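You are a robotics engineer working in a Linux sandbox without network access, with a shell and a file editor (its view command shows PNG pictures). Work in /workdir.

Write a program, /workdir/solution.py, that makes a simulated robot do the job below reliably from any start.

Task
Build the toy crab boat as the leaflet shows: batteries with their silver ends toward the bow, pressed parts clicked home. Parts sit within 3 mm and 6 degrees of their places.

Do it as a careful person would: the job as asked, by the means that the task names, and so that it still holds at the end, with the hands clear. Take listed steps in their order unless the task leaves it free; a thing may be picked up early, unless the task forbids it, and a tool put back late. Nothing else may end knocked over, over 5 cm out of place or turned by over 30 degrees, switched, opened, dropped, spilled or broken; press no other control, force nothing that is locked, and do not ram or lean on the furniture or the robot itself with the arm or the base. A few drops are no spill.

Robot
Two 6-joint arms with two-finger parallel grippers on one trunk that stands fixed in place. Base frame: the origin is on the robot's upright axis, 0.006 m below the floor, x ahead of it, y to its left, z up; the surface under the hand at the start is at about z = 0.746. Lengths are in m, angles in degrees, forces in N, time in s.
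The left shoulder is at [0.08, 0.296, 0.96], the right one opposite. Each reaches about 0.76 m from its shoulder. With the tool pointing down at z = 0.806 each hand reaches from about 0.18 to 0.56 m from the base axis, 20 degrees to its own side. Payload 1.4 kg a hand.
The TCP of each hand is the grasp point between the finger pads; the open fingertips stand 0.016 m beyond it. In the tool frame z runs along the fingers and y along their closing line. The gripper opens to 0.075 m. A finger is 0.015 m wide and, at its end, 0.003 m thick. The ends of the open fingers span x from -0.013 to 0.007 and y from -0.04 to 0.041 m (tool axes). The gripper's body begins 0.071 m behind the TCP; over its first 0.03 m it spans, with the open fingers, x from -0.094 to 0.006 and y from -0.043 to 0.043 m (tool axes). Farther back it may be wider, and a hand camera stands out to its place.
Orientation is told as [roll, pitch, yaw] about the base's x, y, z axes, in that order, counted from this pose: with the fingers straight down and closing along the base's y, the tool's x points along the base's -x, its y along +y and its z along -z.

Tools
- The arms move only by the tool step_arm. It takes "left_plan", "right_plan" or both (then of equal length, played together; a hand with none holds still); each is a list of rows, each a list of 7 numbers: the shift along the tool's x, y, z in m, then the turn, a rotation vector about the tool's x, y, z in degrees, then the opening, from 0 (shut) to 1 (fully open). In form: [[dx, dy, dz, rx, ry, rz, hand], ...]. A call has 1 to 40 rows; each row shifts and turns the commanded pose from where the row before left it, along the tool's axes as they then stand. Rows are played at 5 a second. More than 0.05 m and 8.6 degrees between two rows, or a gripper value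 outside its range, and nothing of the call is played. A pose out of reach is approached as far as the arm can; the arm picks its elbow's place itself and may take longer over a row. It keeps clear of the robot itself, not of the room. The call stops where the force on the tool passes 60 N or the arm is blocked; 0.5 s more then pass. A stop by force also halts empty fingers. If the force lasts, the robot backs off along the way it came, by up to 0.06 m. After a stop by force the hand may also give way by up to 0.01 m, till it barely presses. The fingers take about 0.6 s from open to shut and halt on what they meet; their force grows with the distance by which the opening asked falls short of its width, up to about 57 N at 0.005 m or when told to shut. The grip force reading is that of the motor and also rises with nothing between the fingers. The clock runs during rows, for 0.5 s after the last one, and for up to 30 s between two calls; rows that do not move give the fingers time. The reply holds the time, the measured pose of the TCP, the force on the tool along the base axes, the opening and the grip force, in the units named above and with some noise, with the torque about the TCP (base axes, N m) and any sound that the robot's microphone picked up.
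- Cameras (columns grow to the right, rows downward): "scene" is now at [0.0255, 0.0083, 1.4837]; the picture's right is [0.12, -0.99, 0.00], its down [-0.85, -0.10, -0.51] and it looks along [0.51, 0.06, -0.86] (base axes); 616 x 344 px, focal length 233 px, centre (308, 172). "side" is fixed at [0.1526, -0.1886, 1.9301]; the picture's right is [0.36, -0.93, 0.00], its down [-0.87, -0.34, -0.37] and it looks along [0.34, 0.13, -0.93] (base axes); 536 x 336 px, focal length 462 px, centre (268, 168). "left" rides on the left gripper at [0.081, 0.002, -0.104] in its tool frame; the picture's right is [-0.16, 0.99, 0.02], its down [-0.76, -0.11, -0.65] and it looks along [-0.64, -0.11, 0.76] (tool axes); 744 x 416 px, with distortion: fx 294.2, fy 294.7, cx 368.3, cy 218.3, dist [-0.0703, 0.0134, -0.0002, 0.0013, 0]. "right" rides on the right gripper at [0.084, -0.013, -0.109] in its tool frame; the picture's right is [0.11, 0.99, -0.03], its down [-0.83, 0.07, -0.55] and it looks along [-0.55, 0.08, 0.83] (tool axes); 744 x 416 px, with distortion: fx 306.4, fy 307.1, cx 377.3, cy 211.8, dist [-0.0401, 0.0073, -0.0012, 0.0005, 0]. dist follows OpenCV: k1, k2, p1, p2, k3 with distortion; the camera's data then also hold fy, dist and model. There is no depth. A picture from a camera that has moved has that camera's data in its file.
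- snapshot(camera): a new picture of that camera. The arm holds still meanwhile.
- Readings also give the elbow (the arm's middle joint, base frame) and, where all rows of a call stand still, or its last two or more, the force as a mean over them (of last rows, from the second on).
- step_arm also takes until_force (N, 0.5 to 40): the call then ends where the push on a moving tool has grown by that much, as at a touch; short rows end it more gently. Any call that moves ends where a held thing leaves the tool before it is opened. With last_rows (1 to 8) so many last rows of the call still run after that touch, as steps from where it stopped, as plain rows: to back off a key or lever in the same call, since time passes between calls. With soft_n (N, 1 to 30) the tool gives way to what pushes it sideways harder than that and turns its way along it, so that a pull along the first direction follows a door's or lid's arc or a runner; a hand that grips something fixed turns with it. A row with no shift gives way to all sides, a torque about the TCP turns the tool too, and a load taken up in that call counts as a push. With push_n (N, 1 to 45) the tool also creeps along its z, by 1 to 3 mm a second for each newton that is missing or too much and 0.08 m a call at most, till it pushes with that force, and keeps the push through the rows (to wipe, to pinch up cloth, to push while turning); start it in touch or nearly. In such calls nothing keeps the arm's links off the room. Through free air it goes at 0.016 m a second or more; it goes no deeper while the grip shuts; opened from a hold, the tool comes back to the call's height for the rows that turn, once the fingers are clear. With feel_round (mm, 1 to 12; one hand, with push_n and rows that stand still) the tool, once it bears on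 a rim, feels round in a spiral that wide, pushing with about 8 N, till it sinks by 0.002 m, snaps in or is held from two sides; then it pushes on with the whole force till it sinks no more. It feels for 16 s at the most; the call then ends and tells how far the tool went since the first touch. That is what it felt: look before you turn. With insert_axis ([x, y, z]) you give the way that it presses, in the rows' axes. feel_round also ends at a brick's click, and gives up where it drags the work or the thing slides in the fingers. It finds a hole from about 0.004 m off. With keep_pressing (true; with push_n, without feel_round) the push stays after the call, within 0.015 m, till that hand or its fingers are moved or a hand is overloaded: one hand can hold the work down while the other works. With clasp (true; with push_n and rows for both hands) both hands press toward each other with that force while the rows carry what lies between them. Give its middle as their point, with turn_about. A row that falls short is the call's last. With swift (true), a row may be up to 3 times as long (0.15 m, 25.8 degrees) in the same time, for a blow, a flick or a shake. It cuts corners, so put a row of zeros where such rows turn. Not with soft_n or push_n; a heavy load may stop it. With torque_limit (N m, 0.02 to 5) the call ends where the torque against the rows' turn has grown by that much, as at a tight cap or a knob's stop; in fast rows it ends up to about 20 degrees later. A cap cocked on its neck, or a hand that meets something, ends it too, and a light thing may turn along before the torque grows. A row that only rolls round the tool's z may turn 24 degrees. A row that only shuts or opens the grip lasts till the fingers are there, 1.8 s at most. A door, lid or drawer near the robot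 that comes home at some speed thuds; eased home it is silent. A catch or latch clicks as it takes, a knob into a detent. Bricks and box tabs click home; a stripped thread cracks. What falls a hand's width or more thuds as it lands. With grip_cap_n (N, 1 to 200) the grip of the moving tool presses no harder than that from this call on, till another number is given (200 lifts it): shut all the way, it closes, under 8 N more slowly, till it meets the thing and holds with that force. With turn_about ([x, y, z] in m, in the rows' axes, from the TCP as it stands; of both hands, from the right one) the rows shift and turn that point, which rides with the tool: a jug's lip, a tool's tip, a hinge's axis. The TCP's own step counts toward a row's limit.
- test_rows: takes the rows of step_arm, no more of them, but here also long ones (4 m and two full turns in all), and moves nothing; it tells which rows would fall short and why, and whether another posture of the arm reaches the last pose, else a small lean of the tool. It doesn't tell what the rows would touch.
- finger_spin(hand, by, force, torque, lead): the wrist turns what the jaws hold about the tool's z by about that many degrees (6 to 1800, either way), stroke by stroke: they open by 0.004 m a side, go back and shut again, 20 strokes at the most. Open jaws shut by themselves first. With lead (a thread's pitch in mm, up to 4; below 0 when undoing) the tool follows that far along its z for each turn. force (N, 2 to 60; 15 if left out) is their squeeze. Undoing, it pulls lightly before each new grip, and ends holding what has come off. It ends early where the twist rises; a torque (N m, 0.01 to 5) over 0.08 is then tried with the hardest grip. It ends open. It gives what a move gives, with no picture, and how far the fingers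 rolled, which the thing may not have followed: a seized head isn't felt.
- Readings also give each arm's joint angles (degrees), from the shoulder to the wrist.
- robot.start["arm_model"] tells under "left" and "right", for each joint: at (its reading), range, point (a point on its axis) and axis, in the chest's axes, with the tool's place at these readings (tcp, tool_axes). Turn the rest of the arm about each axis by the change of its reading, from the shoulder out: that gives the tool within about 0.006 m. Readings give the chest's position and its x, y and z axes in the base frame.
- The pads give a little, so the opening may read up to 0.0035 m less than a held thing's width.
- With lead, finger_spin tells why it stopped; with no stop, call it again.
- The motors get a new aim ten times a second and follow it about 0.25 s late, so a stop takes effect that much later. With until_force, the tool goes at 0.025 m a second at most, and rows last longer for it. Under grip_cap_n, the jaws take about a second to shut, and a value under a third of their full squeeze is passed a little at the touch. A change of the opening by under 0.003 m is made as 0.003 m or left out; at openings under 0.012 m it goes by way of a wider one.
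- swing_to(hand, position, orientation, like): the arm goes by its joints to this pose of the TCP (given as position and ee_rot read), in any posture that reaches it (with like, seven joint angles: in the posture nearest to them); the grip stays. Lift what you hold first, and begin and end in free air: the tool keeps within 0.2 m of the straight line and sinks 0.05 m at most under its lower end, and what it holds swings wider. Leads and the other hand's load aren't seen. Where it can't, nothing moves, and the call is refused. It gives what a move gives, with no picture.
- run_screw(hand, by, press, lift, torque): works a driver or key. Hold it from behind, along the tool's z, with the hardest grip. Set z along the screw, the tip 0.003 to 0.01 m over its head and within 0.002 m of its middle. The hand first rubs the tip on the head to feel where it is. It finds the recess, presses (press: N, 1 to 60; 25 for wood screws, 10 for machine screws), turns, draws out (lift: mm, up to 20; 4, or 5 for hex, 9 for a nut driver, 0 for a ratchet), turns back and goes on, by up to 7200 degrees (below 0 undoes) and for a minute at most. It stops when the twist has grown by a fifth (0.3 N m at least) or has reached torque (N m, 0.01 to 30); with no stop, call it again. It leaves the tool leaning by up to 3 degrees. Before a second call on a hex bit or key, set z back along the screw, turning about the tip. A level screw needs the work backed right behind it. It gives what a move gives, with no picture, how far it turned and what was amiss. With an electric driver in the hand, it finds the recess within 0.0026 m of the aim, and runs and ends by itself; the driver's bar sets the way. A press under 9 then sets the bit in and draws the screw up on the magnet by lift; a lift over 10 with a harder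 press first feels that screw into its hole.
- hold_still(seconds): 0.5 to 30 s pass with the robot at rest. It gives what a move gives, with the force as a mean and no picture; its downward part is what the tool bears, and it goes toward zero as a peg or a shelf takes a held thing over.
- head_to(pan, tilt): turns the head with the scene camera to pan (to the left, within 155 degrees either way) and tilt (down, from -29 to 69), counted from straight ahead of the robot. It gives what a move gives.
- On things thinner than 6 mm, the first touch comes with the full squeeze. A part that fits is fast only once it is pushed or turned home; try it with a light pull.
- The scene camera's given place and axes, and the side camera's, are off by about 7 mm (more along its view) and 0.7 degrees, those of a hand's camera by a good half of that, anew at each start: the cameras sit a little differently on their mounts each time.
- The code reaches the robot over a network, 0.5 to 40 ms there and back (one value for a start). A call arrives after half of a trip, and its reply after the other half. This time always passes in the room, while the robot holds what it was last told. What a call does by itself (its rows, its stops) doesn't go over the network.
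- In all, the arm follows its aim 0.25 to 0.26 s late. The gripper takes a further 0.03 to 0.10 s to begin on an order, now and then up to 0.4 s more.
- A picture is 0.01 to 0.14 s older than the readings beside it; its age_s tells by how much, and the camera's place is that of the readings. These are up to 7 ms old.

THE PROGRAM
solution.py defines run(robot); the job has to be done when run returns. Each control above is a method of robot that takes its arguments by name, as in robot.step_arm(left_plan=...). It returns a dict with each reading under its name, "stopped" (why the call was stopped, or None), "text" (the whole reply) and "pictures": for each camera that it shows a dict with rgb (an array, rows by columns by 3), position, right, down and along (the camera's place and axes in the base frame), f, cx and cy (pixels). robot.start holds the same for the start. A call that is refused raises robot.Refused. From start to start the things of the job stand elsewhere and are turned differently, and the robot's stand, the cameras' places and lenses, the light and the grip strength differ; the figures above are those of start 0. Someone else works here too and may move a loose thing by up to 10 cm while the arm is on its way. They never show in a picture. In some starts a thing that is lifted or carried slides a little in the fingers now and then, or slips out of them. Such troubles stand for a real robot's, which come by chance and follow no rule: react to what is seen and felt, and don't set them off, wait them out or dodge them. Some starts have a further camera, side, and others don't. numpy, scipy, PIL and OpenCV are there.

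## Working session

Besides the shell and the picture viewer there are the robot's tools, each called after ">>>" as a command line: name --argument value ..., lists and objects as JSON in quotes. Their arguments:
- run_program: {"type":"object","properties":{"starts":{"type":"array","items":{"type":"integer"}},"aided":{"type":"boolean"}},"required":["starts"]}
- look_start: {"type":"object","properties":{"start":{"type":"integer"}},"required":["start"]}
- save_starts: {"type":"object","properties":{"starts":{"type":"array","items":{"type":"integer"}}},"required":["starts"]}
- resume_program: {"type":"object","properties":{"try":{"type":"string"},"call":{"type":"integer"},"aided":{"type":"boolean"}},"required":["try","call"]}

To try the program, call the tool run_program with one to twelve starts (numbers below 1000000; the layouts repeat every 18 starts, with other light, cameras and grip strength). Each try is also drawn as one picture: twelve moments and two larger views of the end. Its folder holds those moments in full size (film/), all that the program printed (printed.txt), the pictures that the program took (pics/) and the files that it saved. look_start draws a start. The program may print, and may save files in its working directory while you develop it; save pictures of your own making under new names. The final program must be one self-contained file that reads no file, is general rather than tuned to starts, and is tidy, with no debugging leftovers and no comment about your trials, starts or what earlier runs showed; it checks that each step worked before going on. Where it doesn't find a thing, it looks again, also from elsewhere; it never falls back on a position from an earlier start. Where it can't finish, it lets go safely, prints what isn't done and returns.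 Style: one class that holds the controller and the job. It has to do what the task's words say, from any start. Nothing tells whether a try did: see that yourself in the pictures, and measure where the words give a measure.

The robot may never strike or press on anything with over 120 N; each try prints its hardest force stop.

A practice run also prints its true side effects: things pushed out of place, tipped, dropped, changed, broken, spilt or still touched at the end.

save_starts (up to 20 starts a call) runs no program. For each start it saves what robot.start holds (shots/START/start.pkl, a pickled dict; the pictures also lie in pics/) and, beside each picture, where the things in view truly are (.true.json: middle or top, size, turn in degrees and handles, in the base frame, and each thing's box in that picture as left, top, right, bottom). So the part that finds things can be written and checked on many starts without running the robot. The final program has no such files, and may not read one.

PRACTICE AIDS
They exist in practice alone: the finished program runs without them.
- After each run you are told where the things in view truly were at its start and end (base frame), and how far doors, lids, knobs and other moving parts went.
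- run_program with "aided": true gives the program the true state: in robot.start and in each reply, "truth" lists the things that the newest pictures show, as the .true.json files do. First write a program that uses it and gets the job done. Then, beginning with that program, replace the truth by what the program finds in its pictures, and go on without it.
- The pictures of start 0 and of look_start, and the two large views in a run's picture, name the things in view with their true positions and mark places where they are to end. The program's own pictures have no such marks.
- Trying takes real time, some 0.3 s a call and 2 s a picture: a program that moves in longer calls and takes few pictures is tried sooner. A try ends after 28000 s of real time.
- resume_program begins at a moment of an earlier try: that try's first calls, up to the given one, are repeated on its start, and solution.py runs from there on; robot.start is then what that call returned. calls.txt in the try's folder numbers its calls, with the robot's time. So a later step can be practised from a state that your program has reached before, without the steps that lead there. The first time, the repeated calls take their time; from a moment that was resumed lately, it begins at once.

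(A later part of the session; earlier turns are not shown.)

```bash
cd /workdir; wc -l src/*.py; cat src/60_control.py
```

```text
   104 src/00_head.py
   111 src/10_arm.py
   174 src/20_camera.py
   132 src/30_mesh.py
   212 src/35_shapes.py
    29 src/37_robot.py
   180 src/40_edges.py
   309 src/45_find.py
   434 src/50_plan.py
   167 src/60_control.py
   147 src/62_look.py
    96 src/63_survey.py
   293 src/64_handle.py
   204 src/66_job.py
  2592 total
# ---------------------------------------------------------------- the controller and the job

PARKED = (40, -10, 90, 70, 0, 0)
FULL_OPENING = 75
PROBES = [(0, 0), (0, 0), (0.8, 0), (0, 0), (-0.4, 0.7), (-0.4, -0.7), (-1.5, 0), (0.8, 1.3), (0.8, -1.3)]
SWINGS = [side * way for way in range(12, 90, 14) for side in (1, -1)]
SURVEY = [(45, 20, 100, 80, -35, 55), (10, 40, 60, 75, -40, 85), (40, -5, 105, 70, -30, 105), (10, 10, 110, 50, -35, 105),
          (-45, 20, 85, 80, 35, 100), (-30, 15, 115, -10, 30, 105), (-25, 25, 90, 0, -5, 55), (-45, 30, 65, 80, 0, 10),
          (-15, 25, 95, 80, 40, -55), (-50, 10, 115, 60, 45, -85), (-30, -5, 130, 30, 45, -95), (15, -15, 130, 35, 30, -110),
          (15, 35, 80, 50, 40, -105), (15, 45, 55, 70, 30, -110), (-25, 40, 40, 80, -10, -80), (10, 35, 60, 80, 0, 0)]


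class BoatBuilder:
    """Surveys the table, then fetches and fits the parts in the leaflet's order."""

    def __init__(self, robot):
        self.robot, self.rng = robot, np.random.default_rng(0)
        self.arms = {hand: Record(hand=hand, faults=FAULT_MEAN, asked=FULL_OPENING, held=None, grasp=None)
                     for hand in SIDE}
        self.trunk, self.things = Record(mesh=TRUNK_MESH, pose=np.eye(4)), []
        self.top, self.scale, self.clicks = None, 1.0, 0
        self.read(robot.start)
        for arm in self.arms.values():
            arm.aim, arm.extra_lead = arm.joints, np.zeros((2, 6))
            arm.lens = new_view(robot.start["pictures"][arm.hand])

    # ------------------------------------------------------------ talking to the robot

    def listen(self, reply):
        self.clicks += len(re.findall(r"heard:.*(?:click|snap)", reply["text"]))

    def read(self, reply):
        """Takes in a reply; the tool's pose sharpens the rounded joint angles."""
        self.reply = reply
        self.listen(reply)
        for hand, arm in self.arms.items():
            given, side = np.array(reply[hand + "_joint angles"]), SIDE[hand]
            joints = (given[[0, 1, 3, 4, 5, 6]] - (0, 0, 0, 0, 90, 0)) * (-side, 1, 1, 1, side, side)
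            rot = Rotation.from_euler("xyz", reply[hand + "_ee_rot"], degrees=True).as_matrix() @ TOOL[:3, :3]
            frames = arm_frames(arm_root(hand), joints)
            off = np.r_[1000 * np.array(reply[hand + "_position"]) - frames[6, :3, 3],
                        six_of(pose(rot) @ inverse(frames[6]))[3:]]
            weight = np.repeat([1, 57], 3)
            rows = jacobian(frames, frames[6, :3, 3]) * weight[:, None]
            arm.joints = joints + np.linalg.solve(rows.T @ rows + np.eye(6), rows.T @ (off * weight))
            arm.opening, arm.squeeze = 1000 * reply[hand + "_opening"], reply[hand + "_grasp_force"]
            arm.force = np.array(reply[hand + "_contact_force"])

    def call(self, control, **arguments):
        """Tells whether the robot took the call."""
        try:
            self.read(getattr(self.robot, control)(**arguments))
        except self.robot.Refused:
            return False
        return True

    def swing(self, arm, joints):
        """Goes by the joints through free air; afterwards the arm's aim, which drifts over many rows, is known again."""
        tool = tool_pose(arm_root(arm.hand), joints)
        angles = Rotation.from_matrix(tool[:3, :3] @ TOOL[:3, :3]).as_euler("xyz", degrees=True)
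        taken = self.call("swing_to", hand=arm.hand, position=(tool[:3, 3] / 1000).tolist(), orientation=angles.tolist())
        arm.aim = np.array(joints, float) if taken else arm.aim

    def play(self, arm, aims, **options):
        """Gives the motors one aim after the other; tells whether all were played. A stop loses the aims of both arms."""
        aims = in_steps(np.vstack([arm.aim, aims]), 45, 8)
        for first in range(0, len(aims), 40):
            chunk = np.vstack([arm.aim, aims[first:first + 40]])
            tools = tool_pose(arm_root(arm.hand), chunk)
            steps = six_of(inverse(tools[:-1]) @ tools[1:])
            rows = np.c_[steps[:, :3] / 1000, np.degrees(steps[:, 3:]), np.full(len(steps), arm.asked / FULL_OPENING)]
            if not self.call("step_arm", **{arm.hand + "_plan": rows.tolist()}, **options):
                return False
            arm.aim = chunk[-1]
            if self.reply["stopped"] or "out of reach" in self.reply["text"]:
                for one in (arm, self.other(arm)):
                    one.aim = np.clip(one.joints, JOINT_LOW, JOINT_HIGH)
                    self.swing(one, one.aim)
                return False
        return True

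    # ------------------------------------------------------------ moving

    def other(self, arm):
        return next(one for one in self.arms.values() if one is not arm)

    def posture(self, arm):
        """Where the arm's links truly stand."""
        return true_joints(arm.joints, lean_of(arm.joints, arm.aim), arm.faults)

    def tool(self, arm):
        return tool_pose(arm.root, self.posture(arm))

    def aims_for(self, arm, postures, ways):
        """The aims that bring the links to postures, with the joints sliding the given ways."""
        joints = 2 * postures - true_joints(postures, 0.9 * ways, arm.faults)
        return joints + friction_lead(joints, ways)

    def glide(self, arm, postures, pace=40, **options):
        """Goes through postures at so many millimetres a row, leading each joint by its friction."""
        way = in_steps(np.vstack([self.posture(arm), postures]), pace / 8, min(pace / 5, 7) / 8)
        gone = np.arange(4, len(way) - 5, 8).tolist() + [max(len(way) - back, 0) for back in (4, 1, 1, 1)]
        way = np.vstack([self.posture(arm), way[gone]])
        ways, sliding = [], np.clip((arm.aim - arm.joints) / abs(friction_lead(arm.joints, 1)), -1, 1)
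        for change in np.diff(way, axis=0):
            sliding = np.clip(sliding + change / 0.15, -1, 1)
            ways.append(sliding)
        return self.play(arm, self.aims_for(arm, way[1:], np.array(ways)), **options)

    def slide(self, arm, tool, pace=12, **options):
        """Goes straight to a tool pose."""
        start = self.tool(arm)
        tools = start @ nudge(np.linspace(0, 1, 7)[1:, None] * six_of(inverse(start) @ tool))
        postures = np.clip(solve_arm(arm.root, tools), JOINT_LOW - 2 + arm.faults[0], JOINT_HIGH + 2 + arm.faults[0])
        return self.glide(arm, postures, pace, **options)

    def obstacles(self, arm, *without):
        """What an arm has to keep clear of."""
        return obstacles_of(self.others(arm.held, *without) + [self.trunk] + self.bodies_of(self.other(arm)))

    def bodies_of(self, arm, own=False):
        return arm_bodies(arm_frames(arm.root, self.posture(arm)), arm.opening, arm.mount, own)

    def scene(self):
        return [thing for thing in self.things if thing.pose is not None]

    def travel(self, arm, goal):
        """Goes round the obstacles to a posture; tells whether it got there."""
        way = find_way(arm, self.obstacles(arm), self.posture(arm), goal, max(arm.opening, arm.asked), self.rng)
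        if way is None or not self.glide(arm, np.repeat(way[1:], 8, 0)[:-7], 30 if arm.held else 40):
            return False
        self.swing(arm, arm.aim)
        return True

    def resting_aim(self, arm):
        """The aim nearest to the present one at which friction safely holds every joint."""
        share = np.full(6, 0.6)
        share[2] = np.clip(1 - 2.6 * elbow_jitter(arm.joints), 0, 0.6)
        return arm.joints + np.clip(arm.aim - arm.joints, *(friction_lead(arm.joints, way) for way in (-share, share)))

    def settle(self, arm, target, offset, allowed, tries=10):
        """Steps single joints till the tool's pose times offset is at target.

        allowed weighs the miss (shift and turn along the room's axes) so that a length of one is near enough.
        Joints stick and then jump, so the set of them is moved that is likeliest to end close."""
        jitter = elbow_jitter(arm.joints)
        least, noise = np.array([.15, .45, 1.5 * jitter, .35, .1, .12]), np.array([.08, .2, jitter, .17, .07, .09])
        for attempt in range(tries + 1):
            frames = arm_frames(arm.root, self.posture(arm))
            now = frames[6] @ offset
            miss = allowed @ np.r_[target[:3, 3] - now[:3, 3], six_of(target @ inverse(now))[3:]]
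            if length(miss) < 1 + 0.06 * attempt or attempt == tries:
                return length(miss)
            effect = allowed @ jacobian(frames, now[:3, 3])
            moving = np.array(list(itertools.product((0, 1), repeat=6))[1:])
            steps = np.linalg.pinv(np.concatenate([effect * moving[:, None], np.tile(np.eye(6) / 4, (63, 1, 1))], 1))
            steps = moving * (steps[..., :len(miss)] @ miss)
            steps = np.sign(steps) * np.maximum(abs(steps), least)
            cost = length(steps @ effect.T - miss) ** 2 + moving @ (length(effect.T) * noise) ** 2 / 3 + length(steps) ** 2 / 8
            change, before = steps[cost.argmin()], arm.joints
            way, side = np.sign(change), ((change > 0).astype(int), np.arange(6))
            lead, rest = friction_lead(before, way), friction_lead(before, 0)
            kept = self.resting_aim(arm) - before
            aim = before + np.where(way, change + lead + way * arm.extra_lead[side], kept)
            self.play(arm, [before + np.where(way, (lead + rest) / 2, kept), aim, aim])
            short = np.clip(way * (before + change - arm.joints), -0.4, 0.4)
            arm.extra_lead[side] = np.clip(arm.extra_lead[side] + short * np.minimum(0.4, 0.07 / noise), -0.4, 0.8)
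```

```bash
cd /workdir; cat src/50_plan.py
```

```text
# ---------------------------------------------------------------- keeping clear

def finger_balls():
    balls, z = [], 14.5
    while z > FINGER[0, 0]:
        aft, fore, inner, outer = (np.interp(z, FINGER[:, 0], column) for column in FINGER.T[1:])
        radius = max((outer - inner) / 2, 1.4)
        spacing = 1.2 * radius + 2.2
        balls += [(x, inner + radius, z, radius)
                  for x in np.linspace(aft + radius - 1, fore - radius + 0.5, int((fore - aft) / spacing) + 1)]
        z -= spacing
    return np.array(balls)


# Balls are rows of x, y, z and radius.
FINGER_BALLS = finger_balls()
PALM_BALLS = np.array([(x, y, -78, 19) for x in (-77, -55, -33, -11) for y in (-26, 0, 26)]
                      + [(-44, 0, z, 36) for z in (-110, -140, -170)] + [(x, 0, -120, 15) for x in range(10, 91, 20)])
LINK_BALLS = {2: np.array([(x, 0, 60, 44) for x in (50, 100, 150, 200, 245)] + [(0, 0, 0, 50)]),
              3: np.array([(0, 0, -40, 40), (35, 0, -74, 36), (-35, 0, -74, 36)])}
TRUNK_MESH = mesh_of([block("robot", -40, 0, 320, 800, 700, 900), block("robot", -30, 0, 160, 160, 900, 1550),
                      *[rod("robot", 60, 900, 1020, shift(65, y)) for y in (-300, 300)]])


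def obstacles_of(bodies):
    """Search trees of points on the bodies' surfaces, a fine and a coarse one."""
    fine, coarse = [], []
    for body in bodies:
        mesh, plain = body.mesh, body.mesh.paints.max() <= PAINT["robot"]
        if not hasattr(mesh, "dots"):
            mesh.dots = [surface_points(mesh, int(mesh.areas.sum() / (150 if plain else area)) + 9)[0] for area in (2.5, 30)]
        fine.append(carry(body.pose, mesh.dots[0]))
        coarse.append(carry(body.pose, mesh.dots[1]))
    return [cKDTree(np.vstack(points), balanced_tree=False) for points in (fine, coarse)]


def hand_balls(arm, opening, rough=False):
    """The hand, in the tool's frame."""
    finger = FINGER_BALLS + (0, opening / 2, 0, 0)
    if rough:
        finger = np.vstack([finger[finger[:, 3] < 5][::4] + (0, 0, 0, 1), finger[finger[:, 3] >= 5]])
    finger = np.vstack([finger, [(x, opening / 2 + 16, -66, 10) for x in (-84, -57, -31, -4)]])
    return np.vstack([finger, finger * (1, -1, 1, 1), PALM_BALLS, np.r_[carry(arm.mount, (0, 0, -14)), 16]])


def table_room(poses, balls):
    """For each pose, the height of the lowest ball over the table, which the fingertips may touch."""
    return (poses[:, 2, :3] @ balls[:, :3].T + poses[:, 2, 3:] - balls[:, 3] + 2 * (balls[:, 3] < 2)).min(1)


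def ball_room(obstacles, poses, balls, enough, table=True):
    """For each pose, the least distance of the balls from the table and the obstacles, up to enough."""
    centres, radii = carry(poses, balls[:, :3]), balls[:, 3]
    room = np.minimum(table_room(poses, balls) if table else np.full(len(poses), np.inf), enough)
    for low, high in ((25, 60), (5, 25), (0, 5)):
        sized, free = (radii > low) & (radii <= high), room > 0
        if sized.any() and free.any():
            far = obstacles[low > 0].query(centres[free][:, sized], distance_upper_bound=radii[sized].max() + enough)[0]
            room[free] = np.minimum(room[free], (far - radii[sized]).min(-1))
    return room


def arm_room(arm, obstacles, postures, opening, enough):
    """For each posture, the least distance of an arm and of what it holds from the obstacles, up to enough."""
    frames, balls = arm_frames(arm.root, postures), hand_balls(arm, opening, True)
    if arm.held:
        count = int(np.clip(arm.held.mesh.areas.sum() / 60, 50, 600))
        balls = np.vstack([balls, np.c_[carry(arm.grasp, surface_points(arm.held.mesh, count)[0]), np.full(count, 2)]])
    return np.min([ball_room(obstacles, frames[:, link], some, enough)
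                   for link, some in {6: balls, **LINK_BALLS}.items()], 0)


def find_way(arm, obstacles, start, goal, opening, rng):
    """Postures from start to goal between which the arm can go straight by its joints, or None."""
    ends = np.array([start, goal])
    at_ends, tips = arm_room(arm, obstacles, ends, opening, 30), tool_pose(arm.root, ends)[:, :3, 3]

    def free(one, two, wanted):
        postures = in_steps([one, two], 14, 4)
        gone = length(tool_pose(arm.root, postures)[:, None, :3, 3] - tips)
        needed = np.minimum((0.7 * at_ends - 1 + 0.2 * gone).min(1), wanted)
        return all((arm_room(arm, obstacles, postures[first::4], opening, 30) >= needed[first::4]).all()
                   for first in (2, 0, 1, 3) if first < len(postures))

    for attempt in range(300):
        wanted = max(28 - attempt / 8, 12)
        lifts = np.outer(rng.uniform(0, min(4 * attempt, 45), 2), (0, -1, 0, 0, 0, 0))
        over = ends + lifts + rng.normal(size=(2, 6)) * np.clip(attempt / 4 - 4, 0, 22)
        if attempt % 3 == 2:
            over[:, 3:] = over[rng.integers(2), 3:]
        if (joint_room(over - arm.faults[0]) >= min(0, joint_room(ends - arm.faults[0]).min())).all():
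            if free(*over, wanted) and free(start, over[0], wanted) and free(over[1], goal, wanted):
                return np.array([start, *over, goal]) if attempt else ends
    return None


def posture_cost(arm, tools):
    """How awkward tool poses are for an arm; infinite where they are out of its reach."""
    joints = solve_arm(arm.root, tools) - arm.faults[0]
    room = np.minimum(joint_room(joints), np.minimum(72 - abs(joints[..., 4]), 220 - joints[..., 2] - joints[..., 3]))
    return np.where(room > 1, 24 / (abs(room) + 3) + (joints[..., 4] / 45) ** 4 + reach_doubt(joints), np.inf)


# ---------------------------------------------------------------- grips

def all_round(centre, width, cost=0, ways=range(0, 180, 15)):
    return [(centre, turn(Z, way)[:3, 0], width, cost) for way in ways]


# Where a part can be held: the point between the pads, the closing line, the width, and a cost.
# A part that swivels on its peg is turned by one of its flats.
FLATS = {"mast": [((0, y, 97.4), X, 3.6, 0) for y in (-19, 19)],
         "rudder": [((-20, 0, 27), Y, 3.6, 0), ((-27, 0, 18), Y, 3.6, 1)]}
HOLDS = {
    "ballast": [((0, 0, 12), Y, 23.6, 0), ((0, 0, 12), X, 53.6, 0), ((0, 0, 7.6), Z, 15.3, 1)],
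    "motor": [((0, 0, 12), Y, 23.6, 0), ((0, 0, 14), Y, 23.6, 1.5), ((1.1, 0, 17), X, 29.7, 5), ((0, 0, 9), Z, 18, 1)],
    "battery": [((0, 0, 0), Y, 13.6, 0), ((0, 0, 0), X, 48.4, 3)],
    "rudder": FLATS["rudder"] + all_round((0, 0, 34), 13.4, 5, range(45, 136, 15))
              + [((1, 0, 30.2), Z, 23.7, 2),
                 *[((-14.5, 1.7 * side, 19), turn(Z, -8 * side)[:3, 0], 42.4, 8) for side in (1, -1)]],
    "deck": [((46.1, 0, 13), X, 49.4, 1), ((32, 0, 13), Y, 43.2, 3), ((-13.1, 0, 16), Y, 46.6, 0)],
    "creel": [((0, 0, 18), Y, 38.4, 0), ((0, 0, 11.5), X, 30, 4)],
    "drum": [((0, 0, 0), X, 17.4, 0)],
    "hatch": all_round((0, 0, 15), 11.6) + [((0, 0, 7), X, 34.1, 3), ((0, 0, 7), Y, 40, 3)],
    "mast": all_round((0, 0, 10), 15.8, 0) + all_round((0, 0, 32), 7.1, 1) + all_round((0, 0, 65), 6.5, 2),
    "ring": [((0, 0, 5.8), X, 35, 0)],
    "wheelhouse": [((0, 0, 33), Y, 50.2, 0), ((0, 0, 33), X, 56.2, 0.5), ((0, 0, 21), Z, 41.8, 2),
                   *[((0, y, 35), Y, 3.3, 3) for y in (-23.4, 23.4)], *[((x, 0, 35), X, 3.3, 3) for x in (-26.4, 26.4)]],
    "roof": all_round((-16.1, 0, 17.5), 11.4, 0.5) + [((0, 0, 8), Y, 55.5, 0)],
    "red light": [((0, 0, 10), X, 12.6, 0), ((0, 0, 13), X, 12.6, 1)],
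    "green light": [((0, 0, 10), X, 12.6, 0), ((0, 0, 13), X, 12.6, 1)],
    "stack": [((0, 0, 25), X, 21.4, 0)],
}
PAD_X = -2
PAD = shift(PAD_X, 0, 10)
FINGERTIP = np.array([PAD_X, 0, 15.5])
BACK_OFF = 55
LIFT = 40


def grasp_spread(mesh, grasp):
    """The covariance of a held part's pose: it may have slid along the pads, or turned between them."""
    into = np.kron(np.eye(2), grasp[:3, :3].T)
    return (into @ np.diag([2, 0.5, 2, *np.radians([1.2, 1, 1.2])]) ** 2 @ into.T + swivel_spread(mesh, 0 * Z, Z, 3)
            + swivel_spread(mesh, (inverse(grasp) @ PAD)[:3, 3], grasp[1, :3], 4))


def grips_of(part, scale, arm, holds=HOLDS):
    """The tool poses, in a part's own frame, in which the hand can hold it."""
    body = obstacles_of([Record(mesh=part.mesh, pose=shift(z=1000))])
    depths = np.array([12, 10, 7, 2])
    hands = pairs(pairs(turn(Y, np.arange(0, 360, 5)), twofold(Z)), shift(-PAD_X, 0, -depths))
    rows = []
    for centre, line, width, cost in holds[part.kind]:
        down = X if line[2] else -Z
        tools = pose(np.stack([np.cross(line, down), line, down], 1), scale * np.array(centre)) @ hands
        fits = np.all([ball_room(body, shift(z=1000) @ tools, hand_balls(arm, scale * width + gap), 2) > least
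                       for gap, least in ((3, 0.3), (12, 1))], 0)
        rows += [(tool, scale * width, cost + (depth / 8) ** 2, scale * np.array(centre))
                 for tool, depth in zip(tools[fits], np.resize(depths, len(tools))[fits])]
    return Record(**dict(zip(("tools", "widths", "costs", "centres"), map(np.array, zip(*rows)))))


def grip_options(arm, grips, places, rise, wanted=True):
    """The grips that an arm reaches on a part in any of the places, and can lift it by rise with."""
    upward = places[:, 2, :3] @ grips.tools[:, :3, :3]
    grip, place = np.nonzero((upward[..., 2] < 0.1) & (abs(upward[..., 1]) < 0.62) & np.reshape(wanted, (-1, 1)))
    tools = places[place] @ grips.tools[grip]
    tilt, low_eye = angle(tools[:, :3, 2], -Z), np.maximum(0.35 - tools[:, 2, :3] @ unit(arm.mount[:3, 3]), 0)
    cost = posture_cost(arm, tools) + (tilt / 40) ** 2 + (tilt / 55) ** 6 + 12 * tools[:, 2, 1] ** 2 + 12 * low_eye ** 2
    good = np.isfinite(cost)
    ends = np.array([shift(z=rise) @ tools[good], tools[good] @ shift(z=-BACK_OFF)])
    balls = np.vstack([hand_balls(arm, 30)[-len(PALM_BALLS) - 1:] + (0, 0, 0, 2), FINGER_BALLS])
    good[good] = np.isfinite(posture_cost(arm, ends)).all(0) & (table_room(tools[good], balls) > 1.2)
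    return Record(grip=grip[good], place=places[place[good]], tool=tools[good], cost=cost[good], rise=rise,
                  opening=np.full(good.sum(), np.nan))


def check_option(arm, grips, options, number, obstacles, gaps):
    """Adds to an option's cost how tight it is for the hand, with the best of the gaps beside the part."""
    tool, width = options.tool[number], grips.widths[options.grip[number]]
    balls = hand_balls(arm, width)
    room = ball_room(obstacles, tool[None], balls, 2)[0]
    if room > 1.2:
        room = ball_room(obstacles, shift(z=np.linspace(0, options.rise, 4)) @ tool, balls, 12).min()
    best = (np.inf, 0)
    for opening in np.minimum(width + 2 * np.array(gaps), FULL_OPENING) if room > 1.2 else ():
        least = min(room, ball_room(obstacles, tool @ shift(z=[0, -8, -25, -BACK_OFF]), hand_balls(arm, opening), 12).min())
        if least > 1.2:
            best = min(best, (12 / least + 4 * gaps[0] / (opening - width), opening))
    options.cost[number] += best[0]
    options.opening[number] = best[1]


def plan_move(arm, part, start, goals, rise, obstacles, limit=np.inf):
    """The best way for one arm to take a part from start to one of the goals, if it costs less than limit."""
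    grips = part.grips
    take = grip_options(arm, grips, start @ lookalikes(part, 10), LIFT)
    leave = grip_options(arm, grips, goals, rise, np.isin(np.arange(len(grips.costs)), take.grip))
    while len(leave.grip):
        least = np.full((2, len(grips.costs)), np.inf)
        hopes = [options.cost + 3 * np.isnan(options.opening) for options in (take, leave)]
        for row, options, hope in zip(least, (take, leave), hopes):
            np.minimum.at(row, options.grip, hope)
        total = least.sum(0) + grips.costs
        grip = total.argmin()
        if not total[grip] < limit:
            break
        first, second = (np.where(options.grip == grip, hope, np.inf).argmin() for options, hope in zip((take, leave), hopes))
        if np.isnan(leave.opening[second]):
            check_option(arm, grips, leave, second, obstacles, (3.5, 2))
        elif np.isnan(take.opening[first]):
            check_option(arm, grips, take, first, obstacles, (8, 5, 3))
        else:
            twin = inverse(start) @ take.place[first]
            return Record(arm=arm, cost=total[grip], goal=leave.place[second] @ inverse(twin), hold=grips.tools[grip],
                          grip=twin @ grips.tools[grip], centre=carry(twin, grips.centres[grip]), width=grips.widths[grip],
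                          opening=take.opening[first])
    return None


def best_move(arms, part, start, goals, rise, obstacles, limit=np.inf):
    best = None
    for arm in arms:
        best = plan_move(arm, part, start, goals, rise, obstacles, best.cost if best else limit) or best
    return best


def link_costs(arms, part, stops, ends, rise, obstacles):
    """For each stop in the open, about what it costs to move a part between there and one of the ends."""
    grips, costs = part.grips, np.full(len(stops), np.inf)
    for arm in arms:
        options, least = grip_options(arm, grips, ends, rise), np.full(len(grips.costs), np.inf)
        order = np.argsort(options.cost + grips.costs[options.grip])
        for number in np.r_[order[:100], order[100::len(order) // 300 + 1]]:
            if options.cost[number] + 4 < least[options.grip[number]]:
                check_option(arm, grips, options, number, obstacles, (4,))
                least[options.grip[number]] = min(least[options.grip[number]], options.cost[number])
        for number, stop in enumerate(stops if np.isfinite(least).any() else ()):
            there = grip_options(arm, grips, stop @ lookalikes(part, 20), LIFT, np.isfinite(least))
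            costs[number] = np.min(there.cost + (least + grips.costs)[there.grip], initial=costs[number])
    return costs


def free_stops(part, rests, top, obstacles, rng, count):
    """Random poses in which a part can be put down on the table, clear of everything."""
    spots = np.c_[rng.triangular((200, -520), (380, 0), (650, 520), (30000, 2)), np.zeros(30000)]
    stops = pose(at=spots) @ turn(Z, rng.uniform(0, 360, len(spots))) @ rests[rng.integers(len(rests), size=len(spots))]
    points, big = surface_points(part.mesh, 150)[0], part.kind in BIG
    stops = stops[inside(top, spots) > 45]
    for some in (points[::25], points):
        placed = carry(stops, some)
        clear = obstacles[1].query(placed * (1, 1, 0.2), distance_upper_bound=18 if big else 22)[0].min(1)
        stops = stops[np.isinf(clear) & (inside(top, placed).min(1) > (-15 if big else 25))][:8 * count]
    return stops[:count]


def reachable_tools(arm, points, obstacles, rng, count):
    """Up to so many random, free tool poses that an arm reaches with its fingertips at one of the points."""
    draws, kept = 5 * count, np.zeros((0, 4, 4))
    for _ in range(6):
        if len(kept) < 10:
            outward = heading(points[0] - arm.root[:3, 3]) + rng.normal(0, 30, draws)
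            turns = turn(Z, outward) @ turn(Y, 180 - 70 * np.sqrt(rng.random(draws))) @ turn(Z, rng.uniform(0, 360, draws))
        else:
            turns = pose(rng.choice(kept, draws)[:, :3, :3]) @ nudge(rng.normal(size=(draws, 6)) * (0, 0, 0, .06, .06, .2))
        tools = pose(at=rng.choice(points, draws)) @ turns @ pose(at=-FINGERTIP)
        tools = tools[np.isfinite(posture_cost(arm, tools))][:count]
        kept = np.vstack([kept, tools[ball_room(obstacles, tools, hand_balls(arm, 0, True), 1) > 0]])
        if len(kept) >= count:
            break
    return kept[:count]


def plan_snatch(arm, part, obstacles, rng):
    """A rough grip on a part that lies where no proper one can be had; it will do to carry the part nearer."""
    points, faces = surface_points(part.mesh, int(np.clip(part.mesh.areas.sum() / 3, 800, 3000)))
    normals = part.mesh.normals[faces]
    inner = rng.integers(len(points), size=20000)
    inner = carry(part.pose, points[inner] - rng.uniform(0, 9, (len(inner), 1)) * normals[inner])
    tools = reachable_tools(arm, inner, obstacles, rng, 15000) @ shift(z=4.5)
    found = []
    for tool, half in zip(tools, itertools.cycle((12, 25, 50))):
        into = inverse(tool) @ part.pose
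        x, y, z = carry(into, points).T
        between = (abs(x - PAD_X) < 5) & (abs(y) < half) & (abs(z - 5) < 8)
        if between.sum() < 8:
            continue
        y, facing, on_pad = y[between], normals[between] @ into[1, :3], np.c_[x, z][between]
        touched = y > y.max() - 0.8, y < y.min() + 0.8
        square = min(facing[touched[0]].max(), -facing[touched[1]].min())
        askew = length(on_pad[touched[0]].mean(0) - on_pad[touched[1]].mean(0)) / (np.ptp(y) + 4)
        if square > 0.75 and np.ptp(y) < 62:
            tool = tool @ shift(y=(y.max() + y.min()) / 2)
            lever = length(carry(inverse(tool) @ part.pose, part.mesh.middle) - (PAD_X, 0, 8))
            found.append((20 * (1 - square) + 3 * askew + 8 * tool[2, 1] ** 2 + lever / 8, tool, np.ptp(y)))
    best, own = None, obstacles_of([part])
    for cost, tool, width in sorted(found, key=lambda option: option[0])[:1200]:
        cost += posture_cost(arm, np.array([tool, shift(z=LIFT) @ tool])).max()
        for opening in np.minimum(width + np.array([10, 18, 28]), FULL_OPENING):
            if cost < (best.cost - 2 if best else np.inf):
                way, balls = tool @ shift(z=[0, -8, -25, -BACK_OFF]), hand_balls(arm, opening)
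                room = min(ball_room(obstacles, np.array([*way, shift(z=LIFT) @ tool]), balls, 8).min(),
                           ball_room(own, way, balls, 8).min())
                if room > 1.5 and (not best or cost + 14 / room < best.cost):
                    best = Record(arm=arm, cost=cost + 14 / room, grip=inverse(part.pose) @ tool, centre=None, width=width,
                                  opening=opening)
    return best


def best_touch(arm, part, tools, costs, strokes, obstacles):
    """The best of the poses in which the shut fingers can come down on a part and then make a stroke."""
    best, balls = None, hand_balls(arm, 0)
    for number in np.argsort(costs)[:min(np.isfinite(costs).sum(), 1500)]:
        if best and costs[number] + 2 > best.cost:
            break
        stroke = strokes[number]
        way = pose(at=[BACK_OFF * Z, 20 * Z, 0 * Z, stroke / 3, stroke * 2 / 3, stroke, stroke + LIFT * Z]) @ tools[number]
        room = ball_room(obstacles, way, balls, 7).min()
        cost = costs[number] + 14 / max(room, 1)
        if room > 1.5 and np.isfinite(posture_cost(arm, way)).all() and (not best or cost < best.cost):
            best = Record(arm=arm, cost=cost, grip=inverse(part.pose) @ tools[number], stroke=stroke, opening=0)
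    return best


def plan_tamp(arm, part, point, obstacles, rng):
    """A pose in which the shut fingers can press down on a point of a part; they lie across a round one."""
    tools = reachable_tools(arm, carry(part.pose, [point]) + 4 * Z, obstacles, rng, 3000)
    costs = posture_cost(arm, tools) + (angle(tools[:, :3, 2], -Z) / 10) ** 2
    if part.axis is not None:
        costs += 20 * (tools[:, :3, 0] @ part.pose[:3, :3] @ part.axis) ** 2
    return best_touch(arm, part, tools, costs, np.zeros((len(tools), 3)), obstacles)


def plan_rake(arm, part, top, obstacles, rng):
    """A stroke of the shut fingers that brings a part to where it is easier to take; a round one rolls half as far."""
    middle, skin = carry(part.pose, part.mesh.middle), carry(part.pose, surface_points(part.mesh, 2000)[0])

    def trouble(points):
        reach = length((points - arm.root[:3, 3])[..., :2])
        crowd = obstacles[1].query(points + 50 * Z)[0]
        return sum(np.maximum(excess, 0) for excess in (reach - 540, 240 - reach, (70 - crowd) / 2, 60 - inside(top, points)))

    ways, upper = turn(Z, np.arange(0, 360, 10))[:, :3, 0], skin[skin[:, 2] > skin[:, 2].min() + 5][::10]
    strokes = ways[:, None] * np.arange(0, 71, 5)[:, None]
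    room = obstacles[0].query(upper + strokes[:, :, None], distance_upper_bound=9)[0].min(2)
    gains = (trouble(middle) - trouble(middle + strokes) + length(strokes) / 10) * np.cumprod(room > min(room[0, 0] - 1, 8), 1)
    strokes, gains = strokes[np.arange(len(ways)), gains.argmax(1)], gains.max(1)
    tools = reachable_tools(arm, rng.normal(rng.choice(skin, 20000), 4), obstacles, rng, 8000)
    balls = hand_balls(arm, 0)
    balls = balls[balls[:, 2] > -25]
    centres = carry(tools, balls[:, :3])
    far, nearest = cKDTree(skin).query(centres, distance_upper_bound=10)
    first = np.arange(len(tools)), (far - balls[:, 3]).argmin(1)
    gap, touched = (far - balls[:, 3])[first], skin[nearest[first] % len(skin)]
    behind = unit(touched - centres[first]) @ ways.T
    aside = np.cross(touched - middle, Z) @ ways.T
    share = np.ones_like(behind)
    if part.axis is not None and abs(part.pose[2, :3] @ part.axis) < 0.5:
        rolls = abs(ways @ part.pose[:3, :3] @ part.axis) < 0.9
        overhang = (carry(tools, FINGERTIP) - middle) @ ways.T
        share, gains = np.where(rolls, np.clip(1.6 * overhang / (length(strokes) + 1), 0, 1), 1), gains / (1 + rolls)
    costs = posture_cost(arm, tools)[:, None] / 4 + 6 * (1 - behind) + (aside / 3) ** 2 - 3 * np.sqrt(gains * share * abs(behind))
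    costs[(behind < 0.05) | (gains * share < 3) | (abs(gap - 1) > 1)[:, None]] = np.inf
    costs[ball_room(obstacles_of([part]), shift(z=6) @ tools, balls, 2) < 0.5] = np.inf
    chosen = np.arange(len(tools)), costs.argmin(1)
    return best_touch(arm, part, tools, costs[chosen], strokes[chosen[1]] * share[chosen][:, None], obstacles)


def cheapest(moves):
    return min(filter(None, moves), key=lambda move: move.cost, default=None)


def plan_view(arm, points, bodies, obstacles, others, distance, rng):
    """A posture from which an arm's camera sees the points, from another side than the other cameras, or None."""
    count, middle = 20000, points.mean(0)
    toward = unit(rng.normal(size=(count, 3)))
    toward[:, 2] = -abs(toward[:, 2])
    far = distance * rng.triangular(0.8, 0.8, 3.5, count)
    facing = turn(Z, heading(toward)) @ turn(Y, angle(toward, Z)) @ turn(Z, rng.uniform(0, 360, count))
    aside = rng.uniform((-22, -28), (3, 28), (count, 2))
    cameras = pose(at=middle - far[:, None] * toward) @ facing @ turn(X, aside[:, 0]) @ turn(Y, aside[:, 1])
    tools = cameras @ inverse(arm.mount)
    cost = posture_cost(arm, tools) / 4 + 2 * far / distance + (toward[:, 2] + 0.65) ** 2 * 4 + (toward[:, 2] > -0.25) * 5
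    for other in others:
        way = unit(middle - other)
        cost += 4 * (toward @ way) ** 4 + 5 * (toward[:, :2] @ way[:2]) ** 2
    reached = np.isfinite(cost)
    for point in rng.choice(points, 12):
        cost[reached] += (cast(point, -toward[reached], bodies)[0] < far[reached]) / 2
    order = np.argsort(cost)[:min(np.isfinite(cost).sum(), 800)]
    best = Record(cost=np.inf, posture=None)
    for some in np.array_split(order, 20):
        if not len(some) or cost[some[0]] > best.cost:
            break
        postures = solve_arm(arm.root, tools[some])
        free = np.all([arm_room(arm, obstacles, postures - (0, raised, 0, 0, 0, 0), arm.asked, 30) > 24
                       for raised in (0, 10, 22)], 0)
        for number, posture in zip(some[free], postures[free]):
            view = Record(**vars(arm.lens))
            view.pose, view.robot = cameras[number], arm_bodies(arm_frames(arm.root, posture), arm.asked, arm.mount, True)
            share = in_sight(view, points, bodies, 15).mean()
            if share > 0.2 and cost[number] + 4 * (1 - share) < best.cost:
                best = Record(cost=cost[number] + 4 * (1 - share), posture=posture, arm=arm)
    return best


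# ---------------------------------------------------------------- the leaflet's steps

def new_step(kind, base, at, entry, drop=0, press=()):
    """A part, what it sits on and where, how far over its seat it begins to go in, how far it may sink by itself,
    and where on it to press, if it has to click."""
    return Record(kind=kind, base=base, at=np.array(at), entry=entry, drop=drop, press=np.array(press))


STEPS = [
    new_step("ballast", "hull", (58.0, 0, 25.5), 5, drop=2),
    new_step("motor", "hull", (-123.3, 0, 25.5), 6, press=[(1, 0, 17.4)]),
    new_step("battery", "hull", (-66.2, 0, 36), 11.4, press=[(0, 0, 6.8)]),
    new_step("battery", "hull", (-6.1, 0, 36), 11.4, press=[(0, 0, 6.8)]),
    new_step("rudder", "hull", (-190.5, 0, 22.8), 18.3),
    new_step("deck", "hull", (0, 0, 69.4), 7.6, press=[(4, 0, 4.2), (-136, 0, 4.2), (60, 0, 17.3)]),
    new_step("creel", "deck", (-96.2, 0, 4.2), 5.4, drop=1),
    new_step("creel", "deck", (-136.3, 0, 4.2), 5.4, drop=1),
    new_step("drum", "deck", (-13.1, 0, 19.5), 14),
    new_step("hatch", "deck", (-54.1, 0, 5.3), 5.7),
    new_step("ring", "deck", (124.2, 0, 4.2), 15, drop=4),
    new_step("mast", "deck", (94.1, 0, 4.2), 12),
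    new_step("wheelhouse", "deck", (46.1, 0, 4.2), 13),
    new_step("roof", "wheelhouse", (0, 0, 35.3), 6.5, press=[(2, 0, 10.2), (-16.1, 0, 22.2)]),
    new_step("red light", "roof", (20.1, 18, 10.2), 8.3, press=[(0, 0, 16.5)]),
    new_step("green light", "roof", (20.1, -18, 10.2), 8.3, press=[(0, 0, 16.5)]),
    new_step("stack", "roof", (-16.1, 0, 10.2), 12),
]
```

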